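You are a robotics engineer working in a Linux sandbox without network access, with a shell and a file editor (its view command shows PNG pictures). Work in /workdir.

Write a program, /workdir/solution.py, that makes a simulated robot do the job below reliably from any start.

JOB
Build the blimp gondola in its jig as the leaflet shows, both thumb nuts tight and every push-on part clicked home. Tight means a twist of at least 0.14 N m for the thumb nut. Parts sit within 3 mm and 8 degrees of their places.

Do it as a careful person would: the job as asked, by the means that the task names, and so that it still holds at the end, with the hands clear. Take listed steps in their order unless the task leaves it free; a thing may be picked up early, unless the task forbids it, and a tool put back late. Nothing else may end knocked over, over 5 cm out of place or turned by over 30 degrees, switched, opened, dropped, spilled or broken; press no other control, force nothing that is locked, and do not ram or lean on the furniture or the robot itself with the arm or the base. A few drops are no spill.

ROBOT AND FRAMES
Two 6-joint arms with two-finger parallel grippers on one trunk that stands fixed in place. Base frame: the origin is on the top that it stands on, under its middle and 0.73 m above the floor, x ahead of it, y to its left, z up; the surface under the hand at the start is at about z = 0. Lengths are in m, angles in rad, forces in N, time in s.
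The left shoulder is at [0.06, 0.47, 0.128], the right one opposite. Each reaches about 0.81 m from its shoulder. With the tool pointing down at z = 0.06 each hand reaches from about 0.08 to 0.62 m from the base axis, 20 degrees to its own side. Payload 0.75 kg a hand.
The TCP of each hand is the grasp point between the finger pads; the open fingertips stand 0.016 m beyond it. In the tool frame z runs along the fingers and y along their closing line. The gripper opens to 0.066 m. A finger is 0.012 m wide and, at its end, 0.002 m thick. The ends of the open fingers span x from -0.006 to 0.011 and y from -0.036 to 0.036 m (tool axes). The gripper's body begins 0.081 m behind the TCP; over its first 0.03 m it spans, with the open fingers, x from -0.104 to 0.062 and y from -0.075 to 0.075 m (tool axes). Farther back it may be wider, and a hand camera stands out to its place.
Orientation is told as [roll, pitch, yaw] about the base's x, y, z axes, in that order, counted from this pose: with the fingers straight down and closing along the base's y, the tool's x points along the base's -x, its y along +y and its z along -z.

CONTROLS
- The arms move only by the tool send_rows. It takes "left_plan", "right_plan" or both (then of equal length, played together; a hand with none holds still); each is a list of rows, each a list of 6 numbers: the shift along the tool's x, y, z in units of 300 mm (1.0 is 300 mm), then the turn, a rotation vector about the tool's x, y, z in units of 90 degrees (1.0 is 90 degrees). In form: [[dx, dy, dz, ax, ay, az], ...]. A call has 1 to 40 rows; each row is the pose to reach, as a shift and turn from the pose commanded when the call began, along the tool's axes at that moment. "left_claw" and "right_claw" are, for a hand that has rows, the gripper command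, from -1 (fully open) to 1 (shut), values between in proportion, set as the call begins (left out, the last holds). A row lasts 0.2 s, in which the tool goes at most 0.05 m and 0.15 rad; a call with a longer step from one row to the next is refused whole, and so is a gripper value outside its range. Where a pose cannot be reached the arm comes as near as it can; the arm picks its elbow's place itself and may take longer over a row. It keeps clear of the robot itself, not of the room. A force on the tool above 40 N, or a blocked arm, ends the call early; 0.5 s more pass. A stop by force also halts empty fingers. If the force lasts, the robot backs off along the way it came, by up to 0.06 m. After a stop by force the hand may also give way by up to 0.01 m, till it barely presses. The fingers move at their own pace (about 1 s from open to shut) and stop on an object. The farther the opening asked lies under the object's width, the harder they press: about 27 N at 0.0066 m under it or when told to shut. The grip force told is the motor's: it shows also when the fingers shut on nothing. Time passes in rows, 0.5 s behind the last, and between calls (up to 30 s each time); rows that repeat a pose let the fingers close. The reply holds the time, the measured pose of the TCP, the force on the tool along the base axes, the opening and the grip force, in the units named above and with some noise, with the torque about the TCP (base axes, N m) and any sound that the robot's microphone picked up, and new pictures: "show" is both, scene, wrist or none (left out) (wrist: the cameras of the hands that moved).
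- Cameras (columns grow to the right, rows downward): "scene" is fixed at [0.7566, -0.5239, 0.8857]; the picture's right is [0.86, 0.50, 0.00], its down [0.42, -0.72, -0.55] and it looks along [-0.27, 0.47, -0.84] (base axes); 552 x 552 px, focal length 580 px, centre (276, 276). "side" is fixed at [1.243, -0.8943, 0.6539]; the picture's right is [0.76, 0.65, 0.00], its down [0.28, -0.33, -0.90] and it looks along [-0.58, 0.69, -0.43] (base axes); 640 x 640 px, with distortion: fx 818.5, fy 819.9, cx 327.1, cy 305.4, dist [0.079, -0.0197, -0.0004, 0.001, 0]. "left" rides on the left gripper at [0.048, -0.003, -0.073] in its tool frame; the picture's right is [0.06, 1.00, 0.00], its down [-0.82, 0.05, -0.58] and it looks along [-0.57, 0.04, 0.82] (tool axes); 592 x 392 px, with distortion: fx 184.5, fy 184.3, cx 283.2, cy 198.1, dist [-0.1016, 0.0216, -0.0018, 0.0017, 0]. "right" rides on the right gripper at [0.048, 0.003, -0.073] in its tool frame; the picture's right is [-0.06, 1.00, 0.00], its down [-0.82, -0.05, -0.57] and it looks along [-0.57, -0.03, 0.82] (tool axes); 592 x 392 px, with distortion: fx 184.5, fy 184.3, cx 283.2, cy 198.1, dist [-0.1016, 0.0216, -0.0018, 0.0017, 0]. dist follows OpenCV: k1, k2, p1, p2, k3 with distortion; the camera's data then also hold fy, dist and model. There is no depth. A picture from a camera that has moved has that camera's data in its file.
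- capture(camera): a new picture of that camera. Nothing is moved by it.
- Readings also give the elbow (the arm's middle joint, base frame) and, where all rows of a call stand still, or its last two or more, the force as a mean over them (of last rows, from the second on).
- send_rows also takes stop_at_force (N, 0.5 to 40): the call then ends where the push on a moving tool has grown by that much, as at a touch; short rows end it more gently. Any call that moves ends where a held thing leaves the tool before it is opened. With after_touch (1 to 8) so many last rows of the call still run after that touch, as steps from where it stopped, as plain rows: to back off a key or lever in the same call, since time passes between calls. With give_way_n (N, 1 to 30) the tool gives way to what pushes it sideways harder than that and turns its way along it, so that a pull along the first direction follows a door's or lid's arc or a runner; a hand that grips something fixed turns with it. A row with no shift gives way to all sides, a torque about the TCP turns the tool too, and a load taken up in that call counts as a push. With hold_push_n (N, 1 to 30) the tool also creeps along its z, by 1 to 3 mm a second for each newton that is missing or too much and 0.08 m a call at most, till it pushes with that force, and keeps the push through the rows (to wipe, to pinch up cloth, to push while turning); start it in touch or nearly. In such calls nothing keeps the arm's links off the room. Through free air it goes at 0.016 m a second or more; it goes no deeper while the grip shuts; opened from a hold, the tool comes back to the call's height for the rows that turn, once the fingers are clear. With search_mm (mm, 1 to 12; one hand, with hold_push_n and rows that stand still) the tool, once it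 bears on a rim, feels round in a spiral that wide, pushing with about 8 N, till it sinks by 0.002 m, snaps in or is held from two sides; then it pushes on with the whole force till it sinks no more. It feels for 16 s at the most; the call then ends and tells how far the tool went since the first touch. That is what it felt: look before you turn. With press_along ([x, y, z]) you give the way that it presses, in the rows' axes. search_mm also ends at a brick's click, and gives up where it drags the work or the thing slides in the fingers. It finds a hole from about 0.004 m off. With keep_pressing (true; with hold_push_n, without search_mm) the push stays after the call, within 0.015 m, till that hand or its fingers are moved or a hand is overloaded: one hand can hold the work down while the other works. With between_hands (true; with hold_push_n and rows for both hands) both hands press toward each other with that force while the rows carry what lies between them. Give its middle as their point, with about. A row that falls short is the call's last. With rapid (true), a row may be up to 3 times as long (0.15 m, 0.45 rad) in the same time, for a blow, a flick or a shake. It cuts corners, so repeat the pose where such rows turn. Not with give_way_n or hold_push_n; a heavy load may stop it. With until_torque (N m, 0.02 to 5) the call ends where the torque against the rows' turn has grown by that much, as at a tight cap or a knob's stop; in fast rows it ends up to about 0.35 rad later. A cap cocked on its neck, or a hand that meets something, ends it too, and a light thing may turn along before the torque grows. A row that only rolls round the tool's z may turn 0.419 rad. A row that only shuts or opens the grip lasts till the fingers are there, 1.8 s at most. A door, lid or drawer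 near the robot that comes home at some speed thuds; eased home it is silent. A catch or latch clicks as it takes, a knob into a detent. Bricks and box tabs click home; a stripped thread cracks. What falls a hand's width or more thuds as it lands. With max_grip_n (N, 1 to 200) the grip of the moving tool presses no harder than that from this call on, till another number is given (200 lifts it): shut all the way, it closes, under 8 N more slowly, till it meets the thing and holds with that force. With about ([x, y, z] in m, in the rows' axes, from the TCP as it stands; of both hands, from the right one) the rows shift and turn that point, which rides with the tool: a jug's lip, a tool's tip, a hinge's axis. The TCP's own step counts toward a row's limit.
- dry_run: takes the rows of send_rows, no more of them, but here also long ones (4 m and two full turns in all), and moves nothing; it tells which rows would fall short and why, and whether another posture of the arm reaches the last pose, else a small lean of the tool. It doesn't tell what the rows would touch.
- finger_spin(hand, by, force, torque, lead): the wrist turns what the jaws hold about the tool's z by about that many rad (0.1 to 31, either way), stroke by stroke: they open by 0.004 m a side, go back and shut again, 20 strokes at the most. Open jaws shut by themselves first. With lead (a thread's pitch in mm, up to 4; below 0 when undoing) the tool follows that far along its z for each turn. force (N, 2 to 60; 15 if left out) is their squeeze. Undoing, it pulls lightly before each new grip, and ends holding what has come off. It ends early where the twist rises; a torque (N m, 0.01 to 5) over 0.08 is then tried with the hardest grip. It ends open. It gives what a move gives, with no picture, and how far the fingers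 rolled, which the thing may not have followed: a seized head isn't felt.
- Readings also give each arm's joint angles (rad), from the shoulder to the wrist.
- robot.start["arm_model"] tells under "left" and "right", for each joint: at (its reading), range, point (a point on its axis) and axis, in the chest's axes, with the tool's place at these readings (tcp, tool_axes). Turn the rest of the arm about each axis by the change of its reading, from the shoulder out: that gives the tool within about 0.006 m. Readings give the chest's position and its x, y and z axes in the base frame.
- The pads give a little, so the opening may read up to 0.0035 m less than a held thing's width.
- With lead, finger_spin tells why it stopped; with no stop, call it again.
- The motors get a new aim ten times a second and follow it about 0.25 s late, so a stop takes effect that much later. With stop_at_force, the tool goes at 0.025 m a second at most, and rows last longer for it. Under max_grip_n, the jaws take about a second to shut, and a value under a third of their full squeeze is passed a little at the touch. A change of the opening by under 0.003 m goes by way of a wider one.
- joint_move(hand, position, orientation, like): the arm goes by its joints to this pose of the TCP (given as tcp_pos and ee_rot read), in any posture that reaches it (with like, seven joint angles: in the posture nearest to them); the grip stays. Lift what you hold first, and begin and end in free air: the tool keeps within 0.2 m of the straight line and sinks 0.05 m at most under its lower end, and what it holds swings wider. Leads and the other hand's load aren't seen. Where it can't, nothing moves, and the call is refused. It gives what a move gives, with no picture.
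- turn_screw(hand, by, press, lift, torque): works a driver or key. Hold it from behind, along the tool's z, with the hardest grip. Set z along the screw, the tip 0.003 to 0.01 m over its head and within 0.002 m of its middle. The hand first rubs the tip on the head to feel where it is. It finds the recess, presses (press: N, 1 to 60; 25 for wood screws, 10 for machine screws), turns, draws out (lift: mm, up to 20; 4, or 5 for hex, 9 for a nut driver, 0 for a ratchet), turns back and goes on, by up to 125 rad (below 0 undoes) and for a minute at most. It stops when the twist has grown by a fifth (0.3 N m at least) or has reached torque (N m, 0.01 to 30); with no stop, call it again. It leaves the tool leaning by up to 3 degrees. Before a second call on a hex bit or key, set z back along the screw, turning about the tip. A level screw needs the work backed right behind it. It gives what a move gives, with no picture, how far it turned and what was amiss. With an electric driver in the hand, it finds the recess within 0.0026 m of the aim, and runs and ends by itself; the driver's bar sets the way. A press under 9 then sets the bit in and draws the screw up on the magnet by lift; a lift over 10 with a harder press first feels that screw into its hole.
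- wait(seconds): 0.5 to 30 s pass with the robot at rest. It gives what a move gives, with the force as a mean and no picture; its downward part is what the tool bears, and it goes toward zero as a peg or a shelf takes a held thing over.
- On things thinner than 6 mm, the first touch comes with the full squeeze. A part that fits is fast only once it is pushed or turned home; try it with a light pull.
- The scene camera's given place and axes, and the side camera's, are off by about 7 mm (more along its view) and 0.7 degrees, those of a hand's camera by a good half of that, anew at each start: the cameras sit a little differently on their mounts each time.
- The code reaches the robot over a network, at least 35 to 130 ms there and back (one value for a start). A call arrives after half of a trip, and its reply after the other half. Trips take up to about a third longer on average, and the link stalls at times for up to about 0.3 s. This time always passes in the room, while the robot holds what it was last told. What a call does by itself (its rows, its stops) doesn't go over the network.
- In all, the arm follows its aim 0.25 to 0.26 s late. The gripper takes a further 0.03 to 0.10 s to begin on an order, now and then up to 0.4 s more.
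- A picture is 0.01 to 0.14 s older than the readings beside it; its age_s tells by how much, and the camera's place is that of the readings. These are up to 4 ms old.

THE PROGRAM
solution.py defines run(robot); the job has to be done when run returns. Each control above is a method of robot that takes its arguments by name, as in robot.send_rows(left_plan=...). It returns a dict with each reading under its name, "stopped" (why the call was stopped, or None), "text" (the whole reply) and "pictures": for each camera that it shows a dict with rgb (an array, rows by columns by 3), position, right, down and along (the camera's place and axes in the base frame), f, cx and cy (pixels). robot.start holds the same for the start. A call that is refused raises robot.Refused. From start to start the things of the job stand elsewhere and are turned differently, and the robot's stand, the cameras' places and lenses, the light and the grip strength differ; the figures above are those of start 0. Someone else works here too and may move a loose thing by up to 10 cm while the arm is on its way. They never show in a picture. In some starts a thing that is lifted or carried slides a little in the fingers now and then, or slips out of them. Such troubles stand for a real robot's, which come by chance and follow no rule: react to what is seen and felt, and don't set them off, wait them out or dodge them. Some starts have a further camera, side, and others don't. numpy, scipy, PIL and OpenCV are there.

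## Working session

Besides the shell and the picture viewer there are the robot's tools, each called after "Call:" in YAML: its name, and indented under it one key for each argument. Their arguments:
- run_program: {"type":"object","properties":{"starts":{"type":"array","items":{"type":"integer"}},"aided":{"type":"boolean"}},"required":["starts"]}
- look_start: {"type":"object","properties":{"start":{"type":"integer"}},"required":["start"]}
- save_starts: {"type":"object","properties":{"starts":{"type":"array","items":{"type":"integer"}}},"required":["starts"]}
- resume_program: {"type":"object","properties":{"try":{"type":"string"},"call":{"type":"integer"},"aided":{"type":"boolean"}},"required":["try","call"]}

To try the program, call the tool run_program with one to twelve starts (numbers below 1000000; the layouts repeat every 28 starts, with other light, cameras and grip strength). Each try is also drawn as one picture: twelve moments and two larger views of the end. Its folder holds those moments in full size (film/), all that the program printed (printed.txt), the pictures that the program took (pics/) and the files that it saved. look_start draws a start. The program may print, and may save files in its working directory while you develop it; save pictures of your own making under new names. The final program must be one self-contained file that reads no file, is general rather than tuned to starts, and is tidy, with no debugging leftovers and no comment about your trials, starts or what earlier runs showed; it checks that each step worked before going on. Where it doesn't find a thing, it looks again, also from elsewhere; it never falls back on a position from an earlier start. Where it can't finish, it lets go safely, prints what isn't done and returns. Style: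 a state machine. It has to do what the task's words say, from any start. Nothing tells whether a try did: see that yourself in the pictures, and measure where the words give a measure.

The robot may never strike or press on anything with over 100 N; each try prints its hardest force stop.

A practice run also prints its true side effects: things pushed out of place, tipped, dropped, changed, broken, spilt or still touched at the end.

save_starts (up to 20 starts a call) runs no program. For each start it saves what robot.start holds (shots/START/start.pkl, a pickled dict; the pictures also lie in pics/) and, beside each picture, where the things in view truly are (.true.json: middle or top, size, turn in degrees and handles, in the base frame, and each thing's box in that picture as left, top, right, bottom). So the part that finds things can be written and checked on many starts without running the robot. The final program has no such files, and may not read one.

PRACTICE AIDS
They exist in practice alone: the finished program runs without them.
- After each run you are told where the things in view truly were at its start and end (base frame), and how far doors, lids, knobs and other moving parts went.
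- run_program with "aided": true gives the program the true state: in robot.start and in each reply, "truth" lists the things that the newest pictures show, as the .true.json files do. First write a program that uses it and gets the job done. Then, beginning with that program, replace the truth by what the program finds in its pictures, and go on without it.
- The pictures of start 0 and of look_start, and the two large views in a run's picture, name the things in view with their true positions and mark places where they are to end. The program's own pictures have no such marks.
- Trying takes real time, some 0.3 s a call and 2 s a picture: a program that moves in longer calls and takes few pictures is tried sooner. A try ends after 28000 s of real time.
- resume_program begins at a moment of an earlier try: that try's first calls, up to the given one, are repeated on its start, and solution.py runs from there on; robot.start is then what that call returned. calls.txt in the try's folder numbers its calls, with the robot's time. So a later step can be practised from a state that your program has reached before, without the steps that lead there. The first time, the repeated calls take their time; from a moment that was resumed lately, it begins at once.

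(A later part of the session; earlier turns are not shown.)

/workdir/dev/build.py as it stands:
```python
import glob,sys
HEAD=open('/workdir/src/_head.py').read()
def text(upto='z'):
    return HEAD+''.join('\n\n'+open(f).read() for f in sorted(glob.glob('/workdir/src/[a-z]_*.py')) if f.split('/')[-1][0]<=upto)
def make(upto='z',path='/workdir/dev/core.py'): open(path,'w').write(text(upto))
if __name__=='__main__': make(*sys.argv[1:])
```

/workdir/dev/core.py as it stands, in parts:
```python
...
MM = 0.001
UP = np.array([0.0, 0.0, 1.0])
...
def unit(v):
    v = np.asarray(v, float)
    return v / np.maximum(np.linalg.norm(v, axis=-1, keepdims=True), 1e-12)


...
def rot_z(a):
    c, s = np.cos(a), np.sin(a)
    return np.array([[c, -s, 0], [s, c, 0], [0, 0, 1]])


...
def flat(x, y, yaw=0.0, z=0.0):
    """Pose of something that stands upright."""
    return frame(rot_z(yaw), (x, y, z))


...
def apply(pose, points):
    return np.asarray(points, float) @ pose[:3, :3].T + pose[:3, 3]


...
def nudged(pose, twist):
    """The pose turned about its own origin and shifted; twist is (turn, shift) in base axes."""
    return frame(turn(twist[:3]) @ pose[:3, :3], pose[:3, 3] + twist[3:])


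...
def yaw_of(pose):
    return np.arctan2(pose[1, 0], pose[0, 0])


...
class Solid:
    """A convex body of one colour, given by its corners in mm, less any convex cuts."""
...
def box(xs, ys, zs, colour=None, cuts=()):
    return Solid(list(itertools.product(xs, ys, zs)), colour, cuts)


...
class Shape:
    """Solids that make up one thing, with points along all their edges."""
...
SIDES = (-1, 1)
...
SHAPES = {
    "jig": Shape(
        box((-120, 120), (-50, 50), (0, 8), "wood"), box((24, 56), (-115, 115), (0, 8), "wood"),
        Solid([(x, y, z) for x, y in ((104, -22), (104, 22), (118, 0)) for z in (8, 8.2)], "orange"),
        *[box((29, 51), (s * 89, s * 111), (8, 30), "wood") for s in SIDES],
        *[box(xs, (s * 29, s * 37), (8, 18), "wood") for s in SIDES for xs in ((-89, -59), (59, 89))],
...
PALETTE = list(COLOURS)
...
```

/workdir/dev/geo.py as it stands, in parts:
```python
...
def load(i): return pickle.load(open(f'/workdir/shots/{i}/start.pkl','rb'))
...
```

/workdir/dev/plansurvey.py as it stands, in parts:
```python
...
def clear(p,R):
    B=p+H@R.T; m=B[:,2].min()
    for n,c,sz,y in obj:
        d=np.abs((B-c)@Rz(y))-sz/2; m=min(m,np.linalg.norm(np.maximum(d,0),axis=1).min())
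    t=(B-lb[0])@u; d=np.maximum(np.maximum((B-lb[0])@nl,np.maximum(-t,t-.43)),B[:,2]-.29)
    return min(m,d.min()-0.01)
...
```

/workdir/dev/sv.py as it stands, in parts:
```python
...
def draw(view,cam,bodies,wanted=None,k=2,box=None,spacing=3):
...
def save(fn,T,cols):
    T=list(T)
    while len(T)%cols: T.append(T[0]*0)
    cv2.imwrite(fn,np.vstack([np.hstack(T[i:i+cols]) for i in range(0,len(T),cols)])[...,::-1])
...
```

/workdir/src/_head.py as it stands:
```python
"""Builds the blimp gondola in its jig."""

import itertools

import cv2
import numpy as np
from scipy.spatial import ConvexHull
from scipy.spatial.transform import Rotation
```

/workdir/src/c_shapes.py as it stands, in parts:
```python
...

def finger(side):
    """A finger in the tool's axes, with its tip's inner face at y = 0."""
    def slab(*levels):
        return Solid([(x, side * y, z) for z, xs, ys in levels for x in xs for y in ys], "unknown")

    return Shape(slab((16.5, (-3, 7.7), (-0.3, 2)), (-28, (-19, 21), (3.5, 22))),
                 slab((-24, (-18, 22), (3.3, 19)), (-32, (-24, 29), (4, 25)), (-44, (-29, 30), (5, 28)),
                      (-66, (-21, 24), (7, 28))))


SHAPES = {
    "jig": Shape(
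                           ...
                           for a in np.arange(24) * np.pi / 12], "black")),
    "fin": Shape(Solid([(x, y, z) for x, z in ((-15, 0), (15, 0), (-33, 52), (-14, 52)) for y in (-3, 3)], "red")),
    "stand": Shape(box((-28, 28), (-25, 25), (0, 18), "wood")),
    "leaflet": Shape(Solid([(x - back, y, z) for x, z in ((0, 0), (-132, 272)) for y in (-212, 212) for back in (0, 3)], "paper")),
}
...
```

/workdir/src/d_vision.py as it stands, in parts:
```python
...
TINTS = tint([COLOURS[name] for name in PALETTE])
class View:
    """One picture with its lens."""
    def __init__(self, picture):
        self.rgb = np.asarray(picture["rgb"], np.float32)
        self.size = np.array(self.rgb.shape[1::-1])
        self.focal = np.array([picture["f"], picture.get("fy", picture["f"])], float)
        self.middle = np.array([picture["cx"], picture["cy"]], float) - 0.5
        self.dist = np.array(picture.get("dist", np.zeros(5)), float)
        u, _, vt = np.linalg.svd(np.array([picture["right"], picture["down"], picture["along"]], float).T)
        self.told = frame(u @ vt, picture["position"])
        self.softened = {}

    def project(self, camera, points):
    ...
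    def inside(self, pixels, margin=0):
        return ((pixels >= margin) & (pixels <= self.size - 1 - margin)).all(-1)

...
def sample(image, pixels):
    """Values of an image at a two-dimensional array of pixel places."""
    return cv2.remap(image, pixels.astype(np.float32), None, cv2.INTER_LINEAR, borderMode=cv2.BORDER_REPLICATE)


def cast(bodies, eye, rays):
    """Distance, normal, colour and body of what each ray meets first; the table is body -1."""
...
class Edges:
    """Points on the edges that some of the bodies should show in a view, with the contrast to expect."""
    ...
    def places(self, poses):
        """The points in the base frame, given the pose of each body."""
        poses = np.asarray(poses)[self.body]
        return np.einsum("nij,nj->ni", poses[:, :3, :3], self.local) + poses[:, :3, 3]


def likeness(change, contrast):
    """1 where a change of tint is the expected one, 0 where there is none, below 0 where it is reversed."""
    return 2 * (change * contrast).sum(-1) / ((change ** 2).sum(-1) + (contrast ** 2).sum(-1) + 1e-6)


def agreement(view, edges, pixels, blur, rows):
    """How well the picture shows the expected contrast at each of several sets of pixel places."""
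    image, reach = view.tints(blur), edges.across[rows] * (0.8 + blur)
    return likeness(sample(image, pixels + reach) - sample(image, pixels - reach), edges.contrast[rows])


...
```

View /workdir/dev/v/a.png

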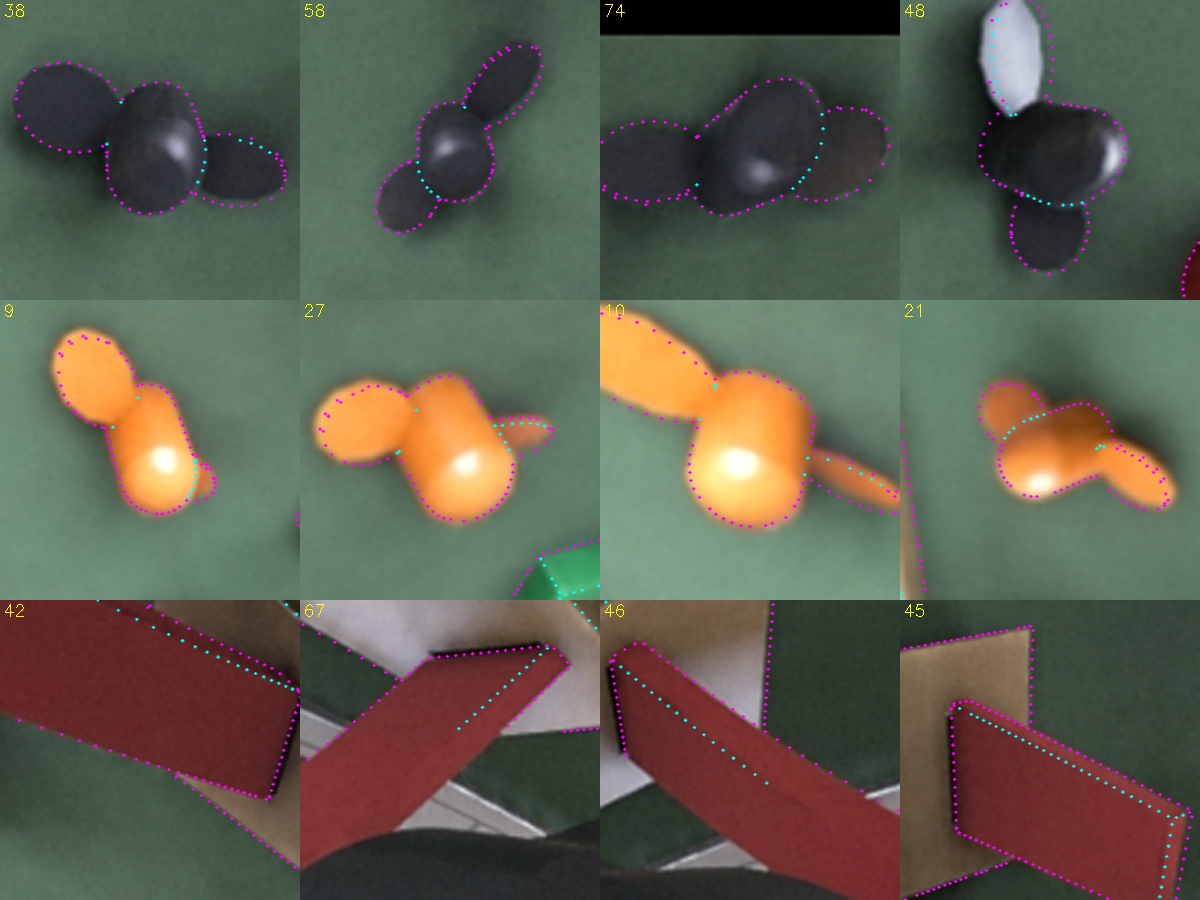

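```bash
cd /workdir; cat > src/f_finding.py <<'EOF'
CELL = 0.003
TABLE_GRID = np.dstack(np.meshgrid(np.arange(0.12, 0.8, CELL), np.arange(-0.62, 0.66, CELL)))
CONTRASTS = TINTS - TINTS[0]
TURNS = {"slug": 0, "spacer": 0, "nut": 0, "duct": 0, "red pod": 0, "green pod": 0, "battery": np.pi, "gyro": np.pi,
         "radio": np.pi, "black propeller": np.pi, "orange propeller": np.pi}
RANDOM = np.random.default_rng(0)


def period(kind):
    """The turn after which a thing looks the same again; 0 for a round one."""
    return TURNS.get(kind, 2 * np.pi)


def on_grid(view, camera, height):
    """Pixels of the table's grid at a height, and which of them are in the picture."""
    points = np.dstack([TABLE_GRID, np.full(TABLE_GRID.shape[:2], height)])
    pixels = view.project(camera, points)
    sight = points - camera[:3, 3]
    return pixels, view.inside(pixels, 2) & (sight @ camera[:3, 2] > 0.45 * np.linalg.norm(sight, axis=2))


def off_mat(view, camera):
    """How each pixel's tint differs from that of the mat round about it."""
    if view.off_mat is None:
        tints = view.tints(0.5)
        pixels, seen = on_grid(view, camera, 0.0)
        hues = sample(tints, pixels)[seen][:, 1:]
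        hue = TINTS[0, 1:]
        for spread in (0.15, 0.1, 0.08):
            hue = np.average(hues, 0, np.exp(-((hues - hue) ** 2).sum(1) / spread ** 2) + 1e-9)
        weight = np.exp(-((tints[..., 1:] - hue) ** 2).sum(2, keepdims=True) / 0.1 ** 2).astype(np.float32) + 1e-9
        weighted = np.dstack([tints * weight, weight])
        local = cv2.GaussianBlur(weighted, (0, 0), 7) + 0.02 * weighted.mean((0, 1))
        view.off_mat = tints - local[..., :3] / local[..., 3:]
    return view.off_mat


@functools.cache
def plan_view(kind, yaw):
    """The contrast to the mat that a thing shows from above, and the patch that takes in its rim."""
    shape = SHAPES[kind]
    half = int(np.linalg.norm(shape.points[:, :2], axis=1).max() / CELL) + 3
    steps = (np.arange(4 * half + 2) - 2 * half - 0.5) * CELL / 2
    eye = UP * 5
    rays = unit(np.array([(x, y, 0) for y in steps for x in steps]) - eye)
    colours = cast([(shape, flat(0, 0, yaw))], eye, rays)[2].reshape(len(steps), -1)
    patch = cv2.dilate((colours > 0).astype(np.float32), np.ones((7, 7)))
    return [cv2.resize(image, None, fx=0.5, fy=0.5, interpolation=cv2.INTER_AREA) for image in (CONTRASTS[colours], patch)]


def candidates(view, camera, kind, bodies, count):
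    """Places on the table that look like a thing, leaving out what the known bodies cover."""
    shape = SHAPES[kind]
    pixels, seen = on_grid(view, camera, 0.6 * np.median(shape.points[:, 2]) + 0.002)
    image = sample(off_mat(view, camera) * ~covered(view, camera, bodies)[..., None], pixels) * seen[..., None]
    power = (image ** 2).sum(2)
    step = CELL * 3 / shape.radius if shape.radius > 0.03 else np.pi / 4
    yaws = np.arange(0, max(period(kind), 1e-3), max(step, 0.12))
    scores = []
    for yaw in yaws:
        contrast, patch = plan_view(kind, yaw)
        match = sum(cv2.filter2D(image[..., k], -1, contrast[..., k]) for k in range(3))
        scores.append(2 * match / (cv2.filter2D(power, -1, patch) + (contrast ** 2).sum()))
    best, which = np.max(scores, 0), np.argmax(scores, 0)
    peaks = (best == cv2.dilate(best, np.ones((9, 9)))) & (best > max(0.3, 0.55 * best.max())) & seen
    order = np.argsort(-best[peaks])[:count]
    return [flat(*place, yaws[k]) for place, k in zip(TABLE_GRID[peaks][order], which[peaks][order])]


def covered(view, camera, bodies):
    """The pixels that the bodies take up."""
    mask = np.zeros(view.rgb.shape[:2], np.uint8)
    for shape, pose in bodies:
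        for solid in shape.solids:
            corners = apply(pose, solid.corners)
            if ((corners - camera[:3, 3]) @ camera[:3, 2] > 0.01).all():
                cv2.fillConvexPoly(mask, cv2.convexHull(np.round(view.project(camera, corners)).astype(np.int32)), 1)
    return mask > 0


def best_twist(view, edges, points, camera, pivot, covariance, tries):
    """The twist about the pivot, drawn from the covariance, that lays the edges best on the picture."""
    rows = np.flatnonzero(edges.clear)
    pixels, slopes = view.slopes(camera, points[rows])
    flow = np.concatenate([np.cross((points[rows] - pivot)[:, :, None], slopes, axis=1), slopes], 1)
    mean, spread, score = np.zeros(6), covariance, 0.0
    for share in (1.0, 0.5, 0.3, 0.2):
        wobble = np.sqrt(np.einsum("nik,ij,njk->", flow, spread, flow) / len(rows))
        twists = RANDOM.multivariate_normal(mean, spread, int(tries * share), check_valid="ignore")
        twists[0] = mean
        blur = 0.6 if wobble < 3 else 1.2 if wobble < 6 else 2.5 if wobble < 12 else 4.0
        scores = agreement(view, edges, pixels + np.einsum("kj,nji->kni", twists, flow), blur, rows).mean(1)
        elite = twists[np.argsort(-scores)[:10]]
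        mean, spread, score = elite[0], 0.7 * np.cov(elite.T) + 0.05 * spread, scores.max()
    return mean, score


def flat_doubt(shift, yaw):
    """Covariance of a thing that stands on a level surface."""
    return np.diag([1e-4, 1e-4, yaw, shift, shift, 2e-5]) ** 2


def colour_fit(view, camera, body, others):
    """How well the pixels where a body should show have its colours, and how many they are."""
    spots = np.argwhere(covered(view, camera, [body]))[:, ::-1]
    some = spots[::max(1, len(spots) // 300)]
    if not len(some):
        return 0.0, 0
    _, _, colour, owner = cast([body] + others, camera[:3, 3], view.rays(camera, some))
    own = owner == 0
    fits = likeness(off_mat(view, camera)[some[own, 1], some[own, 0]], CONTRASTS[colour[own]])
    return (fits.mean() if own.any() else 0.0), len(spots) * own.mean()


def match(view, camera, kind, pose, others, shift=0.005, any_yaw=True):
    """The pose near a guess at which a standing thing fits the picture best, and how well (0 to 1)."""
    shape = SHAPES[kind]
    step = np.pi if shape.radius > 0.045 else np.pi / 6
    yaws = np.arange(0, max(period(kind) * any_yaw, 1e-3), step)
    found = []
    for yaw in yaws:
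        guess = pose @ flat(0, 0, yaw)
        score = 0.0
        for scale in (1.0, 0.3):
            edges = Edges(view, camera, [(shape, guess)] + others, [0], spacing=3 if shape.radius < 0.05 else 6)
            if edges.clear.sum() < 6 or (scale < 1 and score < 0.15):
                break
            doubt = flat_doubt(shift * scale, scale * min(0.2, shift / shape.radius) * (period(kind) > 0))
            twist, score = best_twist(view, edges, edges.places([guess]), camera, guess[:3, 3], doubt, 200)
            guess = nudged(guess, twist * [0, 0, 1, 1, 1, 0])
        found.append(((score + colour_fit(view, camera, (shape, guess), others)[0]) / 2, guess))
    return max(found, key=lambda pair: pair[0])
EOF
sed -i 's/^import itertools/import functools\nimport itertools/' src/_head.py
python3 - <<'EOF'
s=open('/workdir/src/d_vision.py').read()
s=s.replace("        self.softened = {}\n","        self.softened, self.off_mat = {}, None\n")
open('/workdir/src/d_vision.py','w').write(s)
EOF
cd dev; python3 build.py; cat > t6.py <<'EOF'
from sv import *
import json,time,sys
NM={'gondola hull':['hull'],'flight battery':['battery'],'propeller duct':['duct'],'ballast slug':['slug'],'board spacer':['spacer'],'control board':['board'],'motor boom':['boom'],'motor pod':['red pod','green pod'],'blimp propeller':['orange propeller','black propeller'],'thumb nut':['nut']}
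K=['jig','hull','board','boom','duct','battery','stand','red pod','green pod','gyro','radio','camera','nut','orange propeller','black propeller','slug','spacer']
for s in eval(sys.argv[1]):
    st=pickle.load(open(f'../shots/{s}/start.pkl','rb'));v=View(st['pictures']['scene']);tr=json.load(open(f'../shots/{s}/pics/000_scene.true.json'))['things'];B=[];t0=time.time();out=[]
    for k in K:
        R=sorted([match(v,v.told,k,p,B) for p in candidates(v,v.told,k,B,5)],key=lambda x:-x[0]);n=2 if k in('duct','slug','spacer','nut') else 1
        def mark(p):
            c=[np.linalg.norm(p[:2,3]-t['centre'][:2]) for t in tr if k in NM[t['name']]]
            return '' if not c else '*' if min(c)<.04 else 'x'
        out.append(k+' '+','.join(f'{int(a*100)}{mark(p)}' for a,p in R[:n+1]));B+=[(SHAPES[k],p) for a,p in R[:n] if a>.4]
    print(s,round(time.time()-t0,1),' | '.join(out))
    cv2.imwrite(f'v/d{s}.png',draw(v,v.told,B)[...,::-1])
EOF
python3 t6.py "range(6)"
```

```text
0 15.6 jig 83,52 | hull 82*,54x | board 73*,24x | boom 65*,22x | duct 52x,52x,52x | battery 81*,29x | stand 84,50 | red pod 83*,63x | green pod 71* | gyro 81,70 | radio 75 | camera 71,59 | nut 89*,86*,52x | orange propeller 83*,57x | black propeller 69x,67x | slug 81*,79* | spacer 70*,61x,59x
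1 12.1 jig 77,49 | hull 74*,54x | board 68*,24x | boom 64*,26x | duct 45x,42x,41x | battery 79*,35x | stand 68,48 | red pod 78*,66x | green pod 72*,72* | gyro 78,62 | radio 70 | camera 77,60 | nut 84*,81*,48x | orange propeller 74*,59x | black propeller 63*,61x | slug 76*,76*,66* | spacer 60x,58x,57x
2 12.6 jig 84,45 | hull 82*,57x | board 71* | boom 69*,19x | duct 81*,47x,45x | battery 76*,31x | stand 82,49 | red pod 83*,59x | green pod 70* | gyro 78,65 | radio 75 | camera 74,60 | nut 81*,80*,44x | orange propeller 78*,60x | black propeller 73*,65x | slug 78*,77*,19x | spacer 70x,67*,66x
3 12.4 jig 79,51 | hull 83*,83* | board 58*,17x | boom 67*,20x | duct 47x,46x,45x | battery 75*,34x | stand 80,55 | red pod 76*,59x | green pod 76* | gyro 82,67 | radio 78 | camera 67,60 | nut 77*,70*,49x | orange propeller 79*,60x | black propeller 64x,61x | slug 79*,78*,78* | spacer 72*,67x,67x
4 10.0 jig 76,46 | hull 64*,48x | board 55*,16x | boom 53*,30x | duct 46x,44x,37x | battery 69*,31x | stand 80,68 | red pod 69*,61x | green pod 66* | gyro 71,50 | radio 59 | camera 68,57 | nut 75*,59*,49x | orange propeller 74*,59x | black propeller 71*,64x | slug 62*,49*,39x | spacer 54x,53x,50x
5 11.7 jig 82,45 | hull 80*,47x | board 73*,29* | boom 65*,27x | duct 73*,69*,49x | battery 75*,44x | stand 55,54 | red pod 76*,62x | green pod 73* | gyro 81,58 | radio 69 | camera 61,57 | nut 87*,86*,47x | orange propeller 73*,56x | black propeller 65x,59x | slug 77*,76*,35x | spacer 66*,59x,57x
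```

```bash
cd /workdir/dev; python3 -c "
import cv2,numpy as np
cv2.imwrite('v/a.png',np.hstack([cv2.imread(f'v/d{s}.png')[60:960,100:1050] for s in(0,3)]))"
```

```text
(no output)
```

View /workdir/dev/v/a.png

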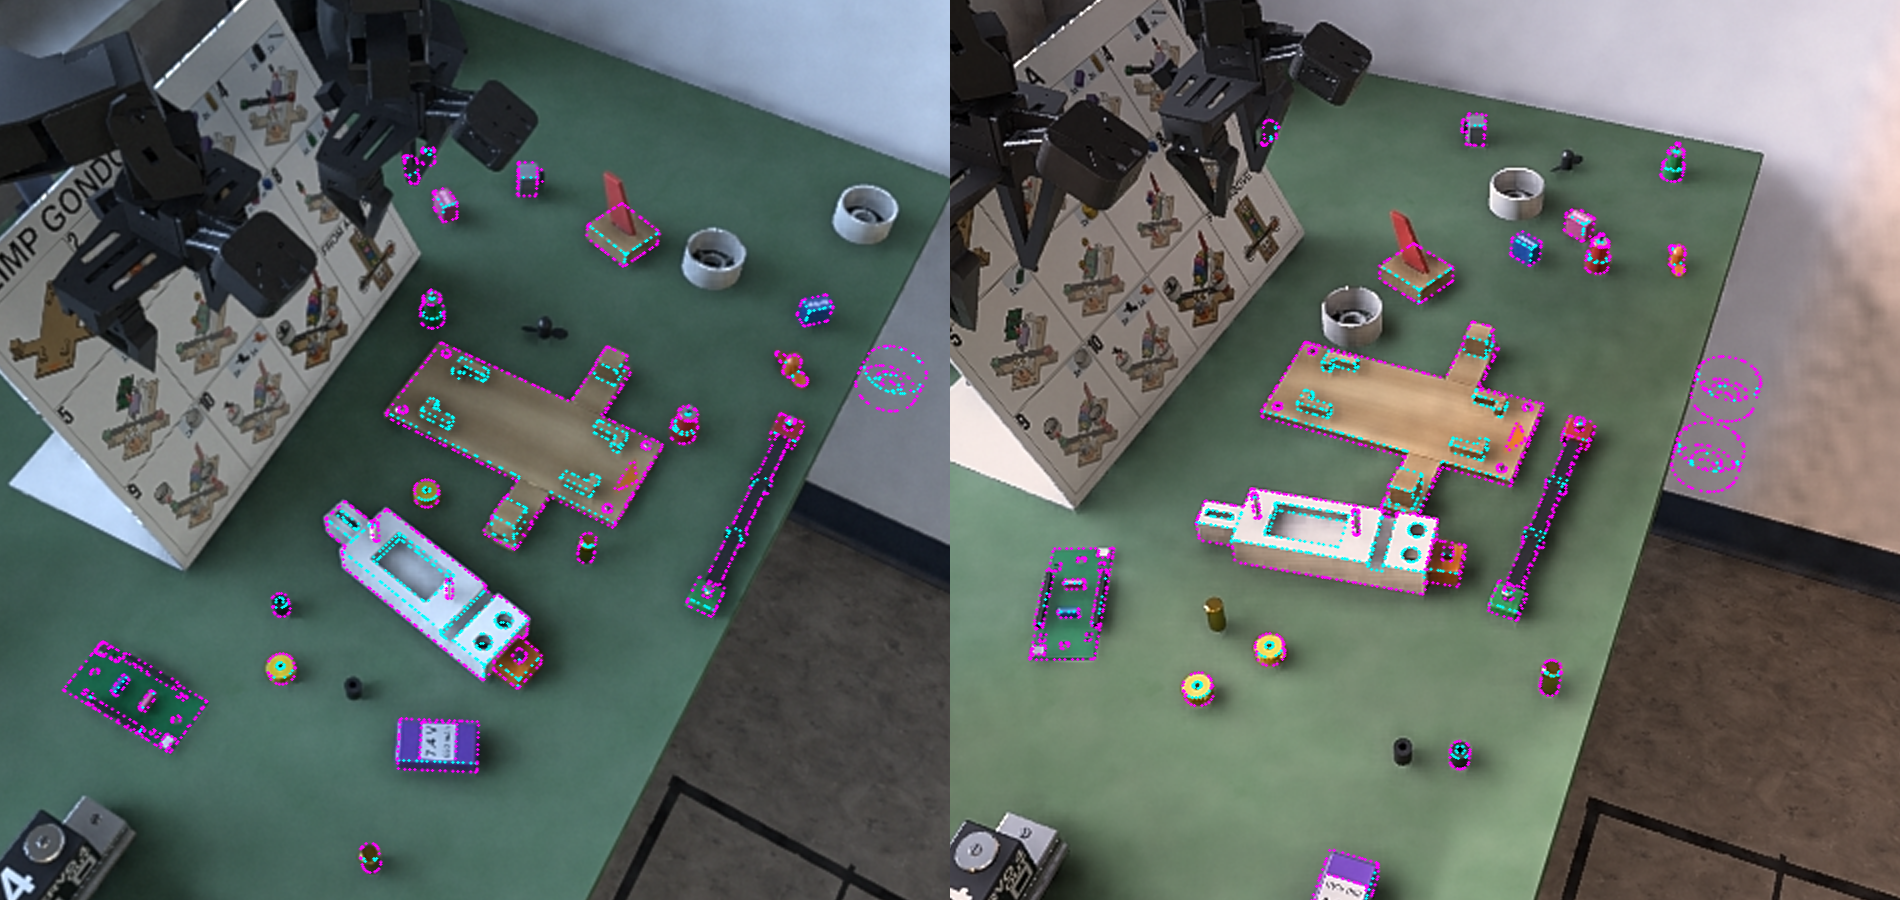

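```bash
cd /workdir; python3 - <<'EOF'
s=open('src/f_finding.py').read()
a=s.index('CELL =');b=s.index('CONTRASTS');s=s[:a]+s[b:]
a=s.index('def on_grid');b=s.index('def off_mat')
s=s[:a]+'''def on_grid(view, camera, height, cell):
    """A grid over the table at a height: its places, their pixels, and which are in the picture."""
    places = np.dstack(np.meshgrid(np.arange(0.12, 0.8, cell), np.arange(-0.62, 0.66, cell), height))
    pixels = view.project(camera, places)
    sight = places - camera[:3, 3]
    return places, pixels, view.inside(pixels, 2) & (sight @ camera[:3, 2] > 0.45 * np.linalg.norm(sight, axis=2))


'''+s[b:]
s=s.replace("pixels, seen = on_grid(view, camera, 0.0)","_, pixels, seen = on_grid(view, camera, 0.0, 0.01)")
a=s.index('@functools.cache');b=s.index('def best_twist')
s=s[:a]+'''def foreign(differences):
    """Near 1 for pixels that are not mat, near 0 for the mat and its shadows."""
    size = (differences ** 2) @ np.float32([0.15, 1, 1])
    return size ** 2 / (size ** 2 + 0.2 ** 4)


def covered(view, camera, bodies):
    """The pixels that the bodies take up."""
    mask = np.zeros(view.rgb.shape[:2], np.uint8)
    for shape, pose in bodies:
        for solid in shape.solids:
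            corners = apply(pose, solid.corners)
            if ((corners - camera[:3, 3]) @ camera[:3, 2] > 0.01).all():
                cv2.fillConvexPoly(mask, cv2.convexHull(np.round(view.project(camera, corners)).astype(np.int32)), 1)
    return mask


def grown(mask, radius):
    size = 2 * int(radius) + 1
    return cv2.dilate(mask, cv2.getStructuringElement(cv2.MORPH_ELLIPSE, (size, size)))


def plan_view(shape, yaw, cell):
    """The contrast to the mat that a thing shows from above, its footprint, and a band of mat round it."""
    fine, blur = cell / 2, 0.3 * np.median(shape.points[:, 2]) + 0.004
    half = int((np.linalg.norm(shape.points[:, :2], axis=1).max() + blur) / cell) + 4
    colours = np.zeros((4 * half + 2,) * 2, np.uint8)
    for solid in sorted(shape.solids, key=lambda solid: solid.corners[:, 2].max()):
        corners = np.round((solid.corners @ rot_z(yaw).T)[:, :2] / fine + 2 * half + 0.5).astype(np.int32)
        cv2.fillConvexPoly(colours, cv2.convexHull(corners), PALETTE.index(solid.colour))
    footprint = np.float32(colours > 0)
    band = grown(footprint, blur / fine + 6) - grown(footprint, blur / fine)
    return [cv2.resize(image, None, fx=0.5, fy=0.5, interpolation=cv2.INTER_AREA)
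            for image in (CONTRASTS[colours], footprint, band)]


def candidates(view, camera, kind, known, count):
    """Places on the table that look like a thing, leaving out the pixels that are known."""
    shape = SHAPES[kind]
    cell = 0.003 if shape.radius < 0.05 else 0.006
    places, pixels, seen = on_grid(view, camera, 0.7 * np.median(shape.points[:, 2]) + 0.002, cell)
    image = sample(off_mat(view, camera) * (1 - known[..., None]), pixels) * seen[..., None]
    power, other = (image ** 2).sum(2), foreign(image)
    yaws = np.arange(0, max(period(kind), 1e-3), min(np.pi / 4, 3 * cell / shape.radius))
    scores = []
    for yaw in yaws:
        contrast, footprint, band = plan_view(shape, yaw, cell)
        product = sum(cv2.filter2D(image[..., k], -1, contrast[..., k]) for k in range(3))
        alike = 2 * product / (cv2.filter2D(power, -1, footprint) + (contrast ** 2).sum())
        scores.append(alike * (1 - cv2.filter2D(other, -1, band / band.sum())))
    best, which = np.max(scores, 0), np.argmax(scores, 0)
    peaks = (best == grown(best, 5)) & (best > max(0.2, 0.5 * best.max())) & seen
    order = np.argsort(-best[peaks])[:count]
    return [flat(x, y, yaws[k]) for (x, y, _), k in zip(places[peaks][order], which[peaks][order])]


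'''+s[b:]
a=s.index('def colour_fit')
s=s[:a]+'''def colour_fit(view, camera, body, others):
    """How well the pixels where a body should show have its colours."""
    spots = np.argwhere(covered(view, camera, [body]))[:, ::-1]
    spots = spots[::max(1, len(spots) // 300)]
    if not len(spots):
        return 0.0
    _, _, colour, owner = cast([body] + others, camera[:3, 3], view.rays(camera, spots))
    fits = likeness(off_mat(view, camera)[spots[:, 1], spots[:, 0]], CONTRASTS[colour])[owner == 0]
    return fits.mean() if len(fits) else 0.0


def crowding(view, camera, body, known):
    """The share of the pixels just outside a body that are neither mat nor known."""
    mask = covered(view, camera, [body])
    band = (grown(mask, 5) > grown(mask, 2)) & (known == 0)
    return foreign(off_mat(view, camera)[band]).mean() if band.any() else 0.0


def match(view, camera, kind, pose, others, known, shift=0.005):
    """The pose near a guess at which a standing thing fits the picture best, and how well (0 to 1)."""
    shape = SHAPES[kind]
    others = [(other, place) for other, place in others
              if np.linalg.norm(np.cross(apply(place, other.centre) - camera[:3, 3], unit(pose[:3, 3] - camera[:3, 3])))
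              < other.radius + 2 * shape.radius]

    def refined(guess, scale):
        edges = Edges(view, camera, [(shape, guess)] + others, [0], spacing=3 if shape.radius < 0.05 else 6)
        if edges.clear.sum() < 6:
            return 0.0, guess
        doubt = flat_doubt(shift * scale, scale * min(0.25, shift / shape.radius) * (period(kind) > 0))
        twist, score = best_twist(view, edges, edges.places([guess]), camera, guess[:3, 3], doubt, 200)
        return score, nudged(guess, twist * [0, 0, 1, 1, 1, 0])

    def rated(score, guess):
        return (score + colour_fit(view, camera, (shape, guess), others)) / 2, guess

    first, pose = refined(pose, 1.0)
    if first < 0.15:
        return 0.0, pose
    step = np.pi if shape.radius > 0.05 else np.pi / 4
    turned = [refined(pose @ flat(0, 0, yaw), 0.7) for yaw in np.arange(step, period(kind) - 0.1, step)]
    likely = sorted([(first, pose)] + turned, key=lambda pair: -pair[0])[:3]
    score, pose = max((rated(*refined(guess, 0.3)) for _, guess in likely), key=lambda pair: pair[0])
    return score - 0.6 * crowding(view, camera, (shape, pose), known), pose


def discover(view, camera, kinds, bodies, least=0.45):
    """Finds things of these kinds among the known bodies: a list of score, kind and pose."""
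    found, kinds, bodies = [], list(kinds), list(bodies)
    for smallest in (0.05, 0.0, 0.0):
        known = grown(covered(view, camera, bodies), 1)
        offers = [(*match(view, camera, kind, pose, bodies, known), kind)
                  for kind in sorted(set(kinds)) if SHAPES[kind].radius > smallest
                  for pose in candidates(view, camera, kind, known, kinds.count(kind) + 2)]
        for score, pose, kind in sorted(offers, key=lambda offer: -offer[0]):
            mask = covered(view, camera, [(SHAPES[kind], pose)]) > 0
            if score > least and kind in kinds and known[mask].mean() < 0.5:
                found.append((score, kind, pose))
                kinds.remove(kind)
                bodies.append((SHAPES[kind], pose))
                known[mask] = 1
    return found
'''
open('src/f_finding.py','w').write(s)
s=open('src/c_shapes.py').read()
s=s.replace('''    "fin": Shape(Solid([(x, y, z) for x, z in ((-15, 0), (15, 0), (-33, 52), (-14, 52)) for y in (-3, 3)], "red")),
    "stand": Shape(box((-28, 28), (-25, 25), (0, 18), "wood")),
''','''    "fin": Shape(fin(0)), "stand": Shape(STAND), "fin in stand": Shape(STAND, fin(18)),
''').replace('''def finger(side)''','''def fin(root):
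    return Solid([(x, y, root + z) for x, z in ((-15, 0), (15, 0), (-33, 52), (-14, 52)) for y in (-3, 3)], "red")


def finger(side)''').replace('SHAPES = {','STAND = box((-28, 28), (-25, 25), (0, 18), "wood")\nSHAPES = {')
open('src/c_shapes.py','w').write(s)
EOF
sed -i '/^import functools/d' src/_head.py
cd dev; python3 build.py; cat > t6.py <<'EOF'
from sv import *
import json,time,sys
cv2.setNumThreads(1)
NM={'gondola hull':['hull'],'flight battery':['battery'],'propeller duct':['duct'],'ballast slug':['slug'],'board spacer':['spacer'],'control board':['board'],'motor boom':['boom'],'motor pod':['red pod','green pod'],'blimp propeller':['orange propeller','black propeller'],'thumb nut':['nut']}
K=['jig','hull','board','boom','battery','fin in stand','red pod','green pod','gyro','radio','camera','orange propeller','black propeller']+['duct','slug','spacer','nut']*2
for s in eval(sys.argv[1]):
    st=pickle.load(open(f'../shots/{s}/start.pkl','rb'));v=View(st['pictures']['scene']);tr=json.load(open(f'../shots/{s}/pics/000_scene.true.json'))['things'];t0=time.time()
    F=discover(v,v.told,K,[],.35);left=list(K);out=[]
    for a,k,p in F:
        left.remove(k);c=[(np.linalg.norm(p[:2,3]-t['centre'][:2]),t['yaw']) for t in tr if k in NM[t['name']]]
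        m='' if not c else 'x' if min(c)[0]>.045 else 'y' if period(k) and abs((np.degrees(yaw_of(p))-min(c)[1]+90+20)%np.degrees(period(k))-20)>20 else ''
        if m or a<.55: out.append(f'{k} {int(a*100)}{m}')
    print(s,round(time.time()-t0,1),out,'MISS',left)
    cv2.imwrite(f'v/d{s}.png',draw(v,v.told,[(SHAPES[k],p) for a,k,p in F])[...,::-1])
EOF
export OMP_NUM_THREADS=1 OPENBLAS_NUM_THREADS=1; python3 t6.py "range(14)" > o1.txt & python3 t6.py "range(14,28)" > o2.txt; wait; cat o1.txt o2.txt
```

```text
0 6.1 ['fin in stand 47'] MISS []
1 6.3 ['black propeller 51', 'gyro 45'] MISS ['fin in stand']
2 4.8 [] MISS ['gyro', 'duct']
3 4.5 ['fin in stand 46'] MISS []
4 4.9 ['board 54', 'boom 53', 'slug 49'] MISS ['gyro', 'duct', 'duct']
5 4.5 ['orange propeller 60y', 'camera 51', 'black propeller 44'] MISS []
6 4.8 ['board 39', 'spacer 64x', 'black propeller 45x'] MISS []
7 4.8 ['fin in stand 51', 'boom 46', 'board 40', 'black propeller 52'] MISS []
8 4.9 ['board 44', 'camera 50'] MISS ['duct']
9 5.2 ['duct 54x', 'black propeller 50'] MISS []
10 4.9 ['fin in stand 39'] MISS ['duct']
11 5.1 ['nut 52'] MISS []
12 4.8 ['board 43', 'duct 43x'] MISS []
13 5.3 ['fin in stand 51'] MISS []
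14 5.7 ['board 46', 'black propeller 50y'] MISS ['duct']
15 4.9 ['boom 50'] MISS ['duct']
16 5.8 ['camera 54', 'duct 41x'] MISS []
17 6.7 ['black propeller 54'] MISS ['board', 'duct']
18 6.1 ['duct 54'] MISS ['black propeller', 'duct']
19 4.6 ['boom 54', 'black propeller 58x'] MISS ['gyro', 'duct', 'duct']
20 4.4 ['board 43', 'spacer 72x', 'black propeller 42x', 'orange propeller 47'] MISS []
21 5.1 ['board 49'] MISS ['duct']
22 5.2 ['boom 52', 'spacer 66x', 'black propeller 45x'] MISS ['duct', 'slug']
23 5.5 ['orange propeller 77x', 'green pod 71x', 'black propeller 59x'] MISS ['fin in stand', 'duct']
24 5.6 ['board 42', 'slug 44'] MISS []
25 5.2 [] MISS []
26 5.1 ['fin in stand 43', 'spacer 62x'] MISS ['black propeller']
27 5.6 ['orange propeller 68y'] MISS ['board']
```

```bash
cd /workdir/dev; cat > t7.py <<'EOF'
from sv import *
import json
T=[]
for s,nm,k in [(2,'propeller duct','duct'),(4,'propeller duct','duct'),(19,'propeller duct','duct'),(17,'control board','board'),(27,'control board','board'),(6,'control board','board')]:
    st=pickle.load(open(f'../shots/{s}/start.pkl','rb'));v=View(st['pictures']['scene']);tr=json.load(open(f'../shots/{s}/pics/000_scene.true.json'))['things'];kn=covered(v,v.told,[])
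    for t in tr:
        if t['name']!=nm: continue
        b=t['box'];u=np.array([b[0]+b[2],b[1]+b[3]])/2;r=v.rays(v.told,u)[0];X=v.told[:3,3]+r*(t['centre'][2]-v.told[2,3])/r[2]
        a,p=match(v,v.told,k,flat(*X[:2],np.radians(t['yaw']-90)),[],kn);c=candidates(v,v.told,k,kn,8)
        print(s,k,round(a,2),'col',round(colour_fit(v,v.told,(SHAPES[k],p),[]),2),'crowd',round(crowding(v,v.told,(SHAPES[k],p),kn),2),[int(np.linalg.norm(q[:2,3]-p[:2,3])*1e3) for q in c])
        T.append(draw(v,v.told,[(SHAPES[k],p)],k=3,box=(*u,50)))
save('v/a.png',T,5)
import cProfile,pstats
K=['jig','hull','board','boom','battery','fin in stand','red pod','green pod','gyro','radio','camera','orange propeller','black propeller']+['duct','slug','spacer','nut']*2
pr=cProfile.Profile();pr.enable();discover(v,v.told,K,[]);pr.disable();pstats.Stats(pr).sort_stats('cumtime').print_stats(14)
EOF
python3 t7.py | cut -c1-150 | grep -v '^$'
```

```text
2 duct 0.74 col 0.79 crowd 0.0 [629, 145, 638, 778, 259, 956, 312, 209]
2 duct 0.82 col 0.88 crowd 0.0 [314, 458, 325, 463, 227, 650, 8, 407]
4 duct 0.73 col 0.78 crowd 0.0 [663, 210, 307, 1076, 801, 401, 298, 449]
4 duct 0.66 col 0.67 crowd 0.0 [650, 200, 300, 1026, 739, 352, 262, 403]
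19 duct 0.76 col 0.83 crowd 0.0 [368, 602, 729, 522, 689, 396, 634, 427]
19 duct 0.61 col 0.65 crowd 0.0 [443, 709, 1009, 609, 855, 18, 649, 14]
17 board 0.3 col 0.32 crowd 0.0 [845, 777, 1, 443]
27 board 0.18 col 0.15 crowd 0.0 [783, 520, 757, 456, 726]
6 board 0.38 col 0.44 crowd 0.0 [6, 686, 661]
         511541 function calls (511435 primitive calls) in 6.288 seconds
   Ordered by: cumulative time
   List reduced from 225 to 14 due to restriction <14>
   ncalls  tottime  percall  cumtime  percall filename:lineno(function)
        1    0.010    0.010    6.288    6.288 /workdir/dev/core.py:656(discover)
       21    0.111    0.005    3.990    0.190 /workdir/dev/core.py:568(candidates)
     1430    3.226    0.002    3.226    0.002 {filter2D}
       63    0.005    0.000    2.261    0.036 /workdir/dev/core.py:628(match)
      286    0.027    0.000    1.989    0.007 {built-in method builtins.sum}
     1144    0.004    0.000    1.961    0.002 /workdir/dev/core.py:579(<genexpr>)
      252    0.007    0.000    1.864    0.007 /workdir/dev/core.py:635(refined)
      252    0.125    0.000    1.317    0.005 /workdir/dev/core.py:588(best_twist)
   203/97    0.001    0.000    1.020    0.011 {built-in method builtins.max}
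      161    0.001    0.000    1.020    0.006 /workdir/dev/core.py:652(<genexpr>)
     3024    0.571    0.000    0.571    0.000 {built-in method numpy._core._multiarray_umath.c_einsum}
      252    0.066    0.000    0.514    0.002 /workdir/dev/core.py:351(__init__)
     1008    0.042    0.000    0.369    0.000 /workdir/dev/core.py:399(agreement)
```

View /workdir/dev/v/a.png

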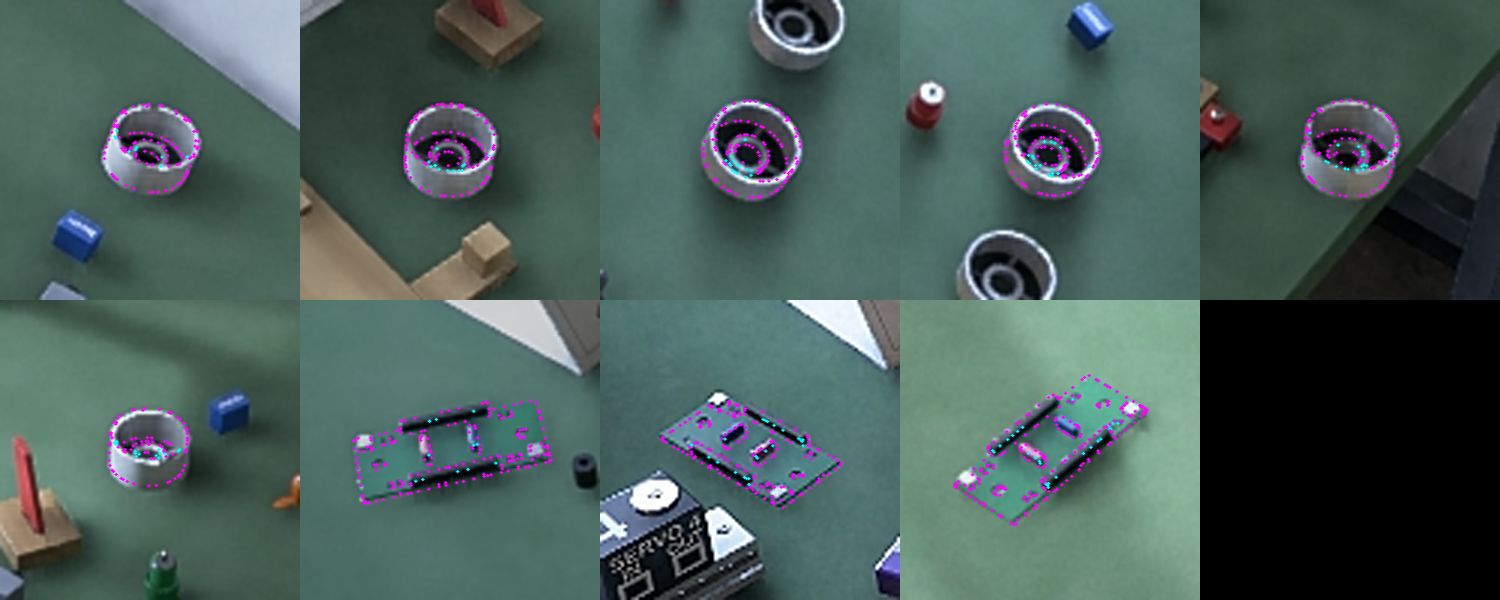

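```bash
cd /workdir; python3 - <<'EOF'
s=open('src/f_finding.py').read()
s=s.replace('''    image = sample(off_mat(view, camera) * (1 - known[..., None]), pixels) * seen[..., None]
''','''    if not seen.any():
        return []
    x, y, width, height = cv2.boundingRect(seen.astype(np.uint8))
    places, pixels, seen = (grid[y:y + height, x:x + width] for grid in (places, pixels, seen))
    image = sample(off_mat(view, camera) * (1 - known[..., None]), pixels) * seen[..., None]
''')
s=s.replace('''        scores.append(alike * (1 - cv2.filter2D(other, -1, band / band.sum())))
''','''        apart = cv2.filter2D(other, -1, footprint / footprint.sum() - 1.5 * band / band.sum())
        scores.append(alike + 0.7 * apart if kind != "duct" else 0.3 * alike + 1.2 * apart)
''').replace("(best > max(0.2, 0.5 * best.max()))","(best > max(0.45, 0.55 * best.max()))")
s=s.replace("for smallest in (0.05, 0.0, 0.0):","for smallest in (0.07, 0.0, 0.0):")
s+='''

def find_leaflet(view, camera):
    """The pose of the leaflet's lower edge: paper behind it, mat before it and beyond its ends."""
    along = np.linspace(-0.205, 0.205, 21)
    paper = [(-0.485 * z, y, z) for z in (0.008, 0.04) for y in np.r_[along, 3 * [-0.205, 0.205]]]
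    mat = [(x, y, 0) for x in (0.008, 0.02) for y in along] + [(0, s * y, 0) for s in SIDES for y in np.linspace(0.22, 0.25, 6)]
    points, signs = np.array(paper + mat), np.r_[np.ones(len(paper)), -np.ones(len(mat))]
    other = cv2.GaussianBlur(foreign(off_mat(view, camera)), (0, 0), 1.5) - 0.5
    places = RANDOM.uniform([0.15, -0.3, -0.7], [0.5, 0.35, 0.7], (20000, 3))
    for spread in (1.0, 0.5, 0.25, 0.1, 0.0):
        c, s = np.cos(places[:, 2:]), np.sin(places[:, 2:])
        pixels = view.project(camera, np.dstack([places[:, :1] + c * points[:, 0] - s * points[:, 1],
                                                 places[:, 1:2] + s * points[:, 0] + c * points[:, 1],
                                                 0 * c + points[:, 2]]))
        scores = (sample(other, pixels) * view.inside(pixels) * signs).mean(1)
        places = places[np.argsort(-scores)[:20]].repeat(50, 0) + RANDOM.normal(0, [0.006, 0.03, 0.04], (1000, 3)) * spread
    return 2 * scores.max(), flat(*places[0])
'''
open('src/f_finding.py','w').write(s)
EOF
cd dev; python3 build.py; cat > t8.py <<'EOF'
from sv import *
T=[]
for s in range(28):
    st=pickle.load(open(f'../shots/{s}/start.pkl','rb'));v=View(st['pictures']['scene']);a,p=find_leaflet(v,v.told);print(s,round(a,2),p[:2,3],int(np.degrees(yaw_of(p))),end=' | ')
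    im=v.rgb.astype(np.uint8).copy();c=np.array([(0,-212,0),(0,212,0),(-132,212,272),(-132,-212,272)])*MM
    cv2.polylines(im,[v.project(v.told,apply(p,c)).astype(np.int32)],True,(255,0,255),2);T.append(cv2.resize(im,(250,250),interpolation=3))
save('v/a.png',T,7)
EOF
python3 t8.py; export OMP_NUM_THREADS=1 OPENBLAS_NUM_THREADS=1; python3 t6.py "range(14)" > o1.txt & python3 t6.py "range(14,28)" > o2.txt; wait; echo; cat o1.txt o2.txt
```

```text
0 0.88 [ 0.3 -0. ] 2 | 1 0.66 [0.29 0.01] -9 | 2 0.79 [0.28 0.11] 2 | 3 0.75 [0.28 0.06] -4 | 4 0.8 [0.27 0.05] -10 | 5 0.76 [0.3  0.01] -8 | 6 0.72 [0.28 0.1 ] 1 | 7 0.58 [ 0.31 -0.02] -2 | 8 0.87 [0.3  0.12] 0 | 9 0.85 [0.29 0.08] 6 | 10 0.67 [0.27 0.14] 9 | 11 0.68 [0.35 0.1 ] 0 | 12 0.6 [0.3 0. ] -8 | 13 0.82 [0.28 0.05] -9 | 14 0.67 [0.32 0.03] 5 | 15 0.79 [0.29 0.06] 6 | 16 0.71 [0.29 0.06] 6 | 17 0.83 [0.33 0.01] 5 | 18 0.72 [ 0.32 -0.02] 3 | 19 0.67 [0.3  0.04] 3 | 20 0.81 [ 0.33 -0.01] 4 | 21 0.81 [0.27 0.08] 1 | 22 0.82 [0.3  0.02] 5 | 23 0.78 [ 0.32 -0.03] 9 | 24 0.83 [0.28 0.03] 0 | 25 0.66 [ 0.3  -0.02] -3 | 26 0.66 [0.33 0.04] 0 | 27 0.89 [ 0.27 -0.03] 3 | 
0 4.6 ['black propeller 57x', 'fin in stand 49'] MISS []
1 4.1 ['fin in stand 53', 'black propeller 36x'] MISS ['gyro']
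2 5.4 [] MISS ['gyro']
3 5.1 ['fin in stand 46'] MISS []
4 4.7 ['boom 54', 'board 54', 'slug 49'] MISS ['gyro']
5 4.4 ['camera 43', 'black propeller 60y'] MISS []
6 5.2 ['spacer 63x', 'fin in stand 50', 'board 38', 'black propeller 51x'] MISS []
7 4.8 ['boom 47', 'gyro 54', 'fin in stand 52', 'board 41', 'black propeller 45x'] MISS []
8 4.4 ['camera 48', 'board 45', 'black propeller 35x'] MISS []
9 4.7 ['black propeller 37x'] MISS []
10 4.4 ['black propeller 54x', 'fin in stand 41'] MISS []
11 4.7 ['nut 52'] MISS []
12 4.7 ['black propeller 49x', 'fin in stand 43', 'board 42'] MISS []
13 5.1 ['fin in stand 52', 'black propeller 52x'] MISS []
14 5.8 ['board 47', 'black propeller 37x'] MISS []
15 5.1 ['boom 50', 'black propeller 42x'] MISS []
16 4.1 ['camera 54', 'black propeller 38x'] MISS []
17 4.6 ['radio 54', 'fin in stand 47', 'black propeller 45x'] MISS ['board', 'duct']
18 4.5 ['duct 54', 'black propeller 53x'] MISS []
19 4.7 ['duct 61x', 'black propeller 37x'] MISS ['gyro']
20 4.6 ['spacer 72x', 'fin in stand 49', 'orange propeller 48', 'board 42', 'black propeller 41x'] MISS []
21 4.5 ['board 49', 'black propeller 49x'] MISS []
22 5.1 ['boom 51', 'spacer 68x', 'black propeller 54x'] MISS ['slug']
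23 5.0 ['orange propeller 77x', 'green pod 70x', 'camera 53', 'black propeller 39x'] MISS []
24 4.5 ['slug 44', 'board 43'] MISS []
25 4.5 ['black propeller 50x'] MISS []
26 4.8 ['spacer 37x'] MISS ['black propeller', 'spacer']
27 4.6 ['orange propeller 67y', 'camera 54', 'black propeller 38x'] MISS ['board']
```

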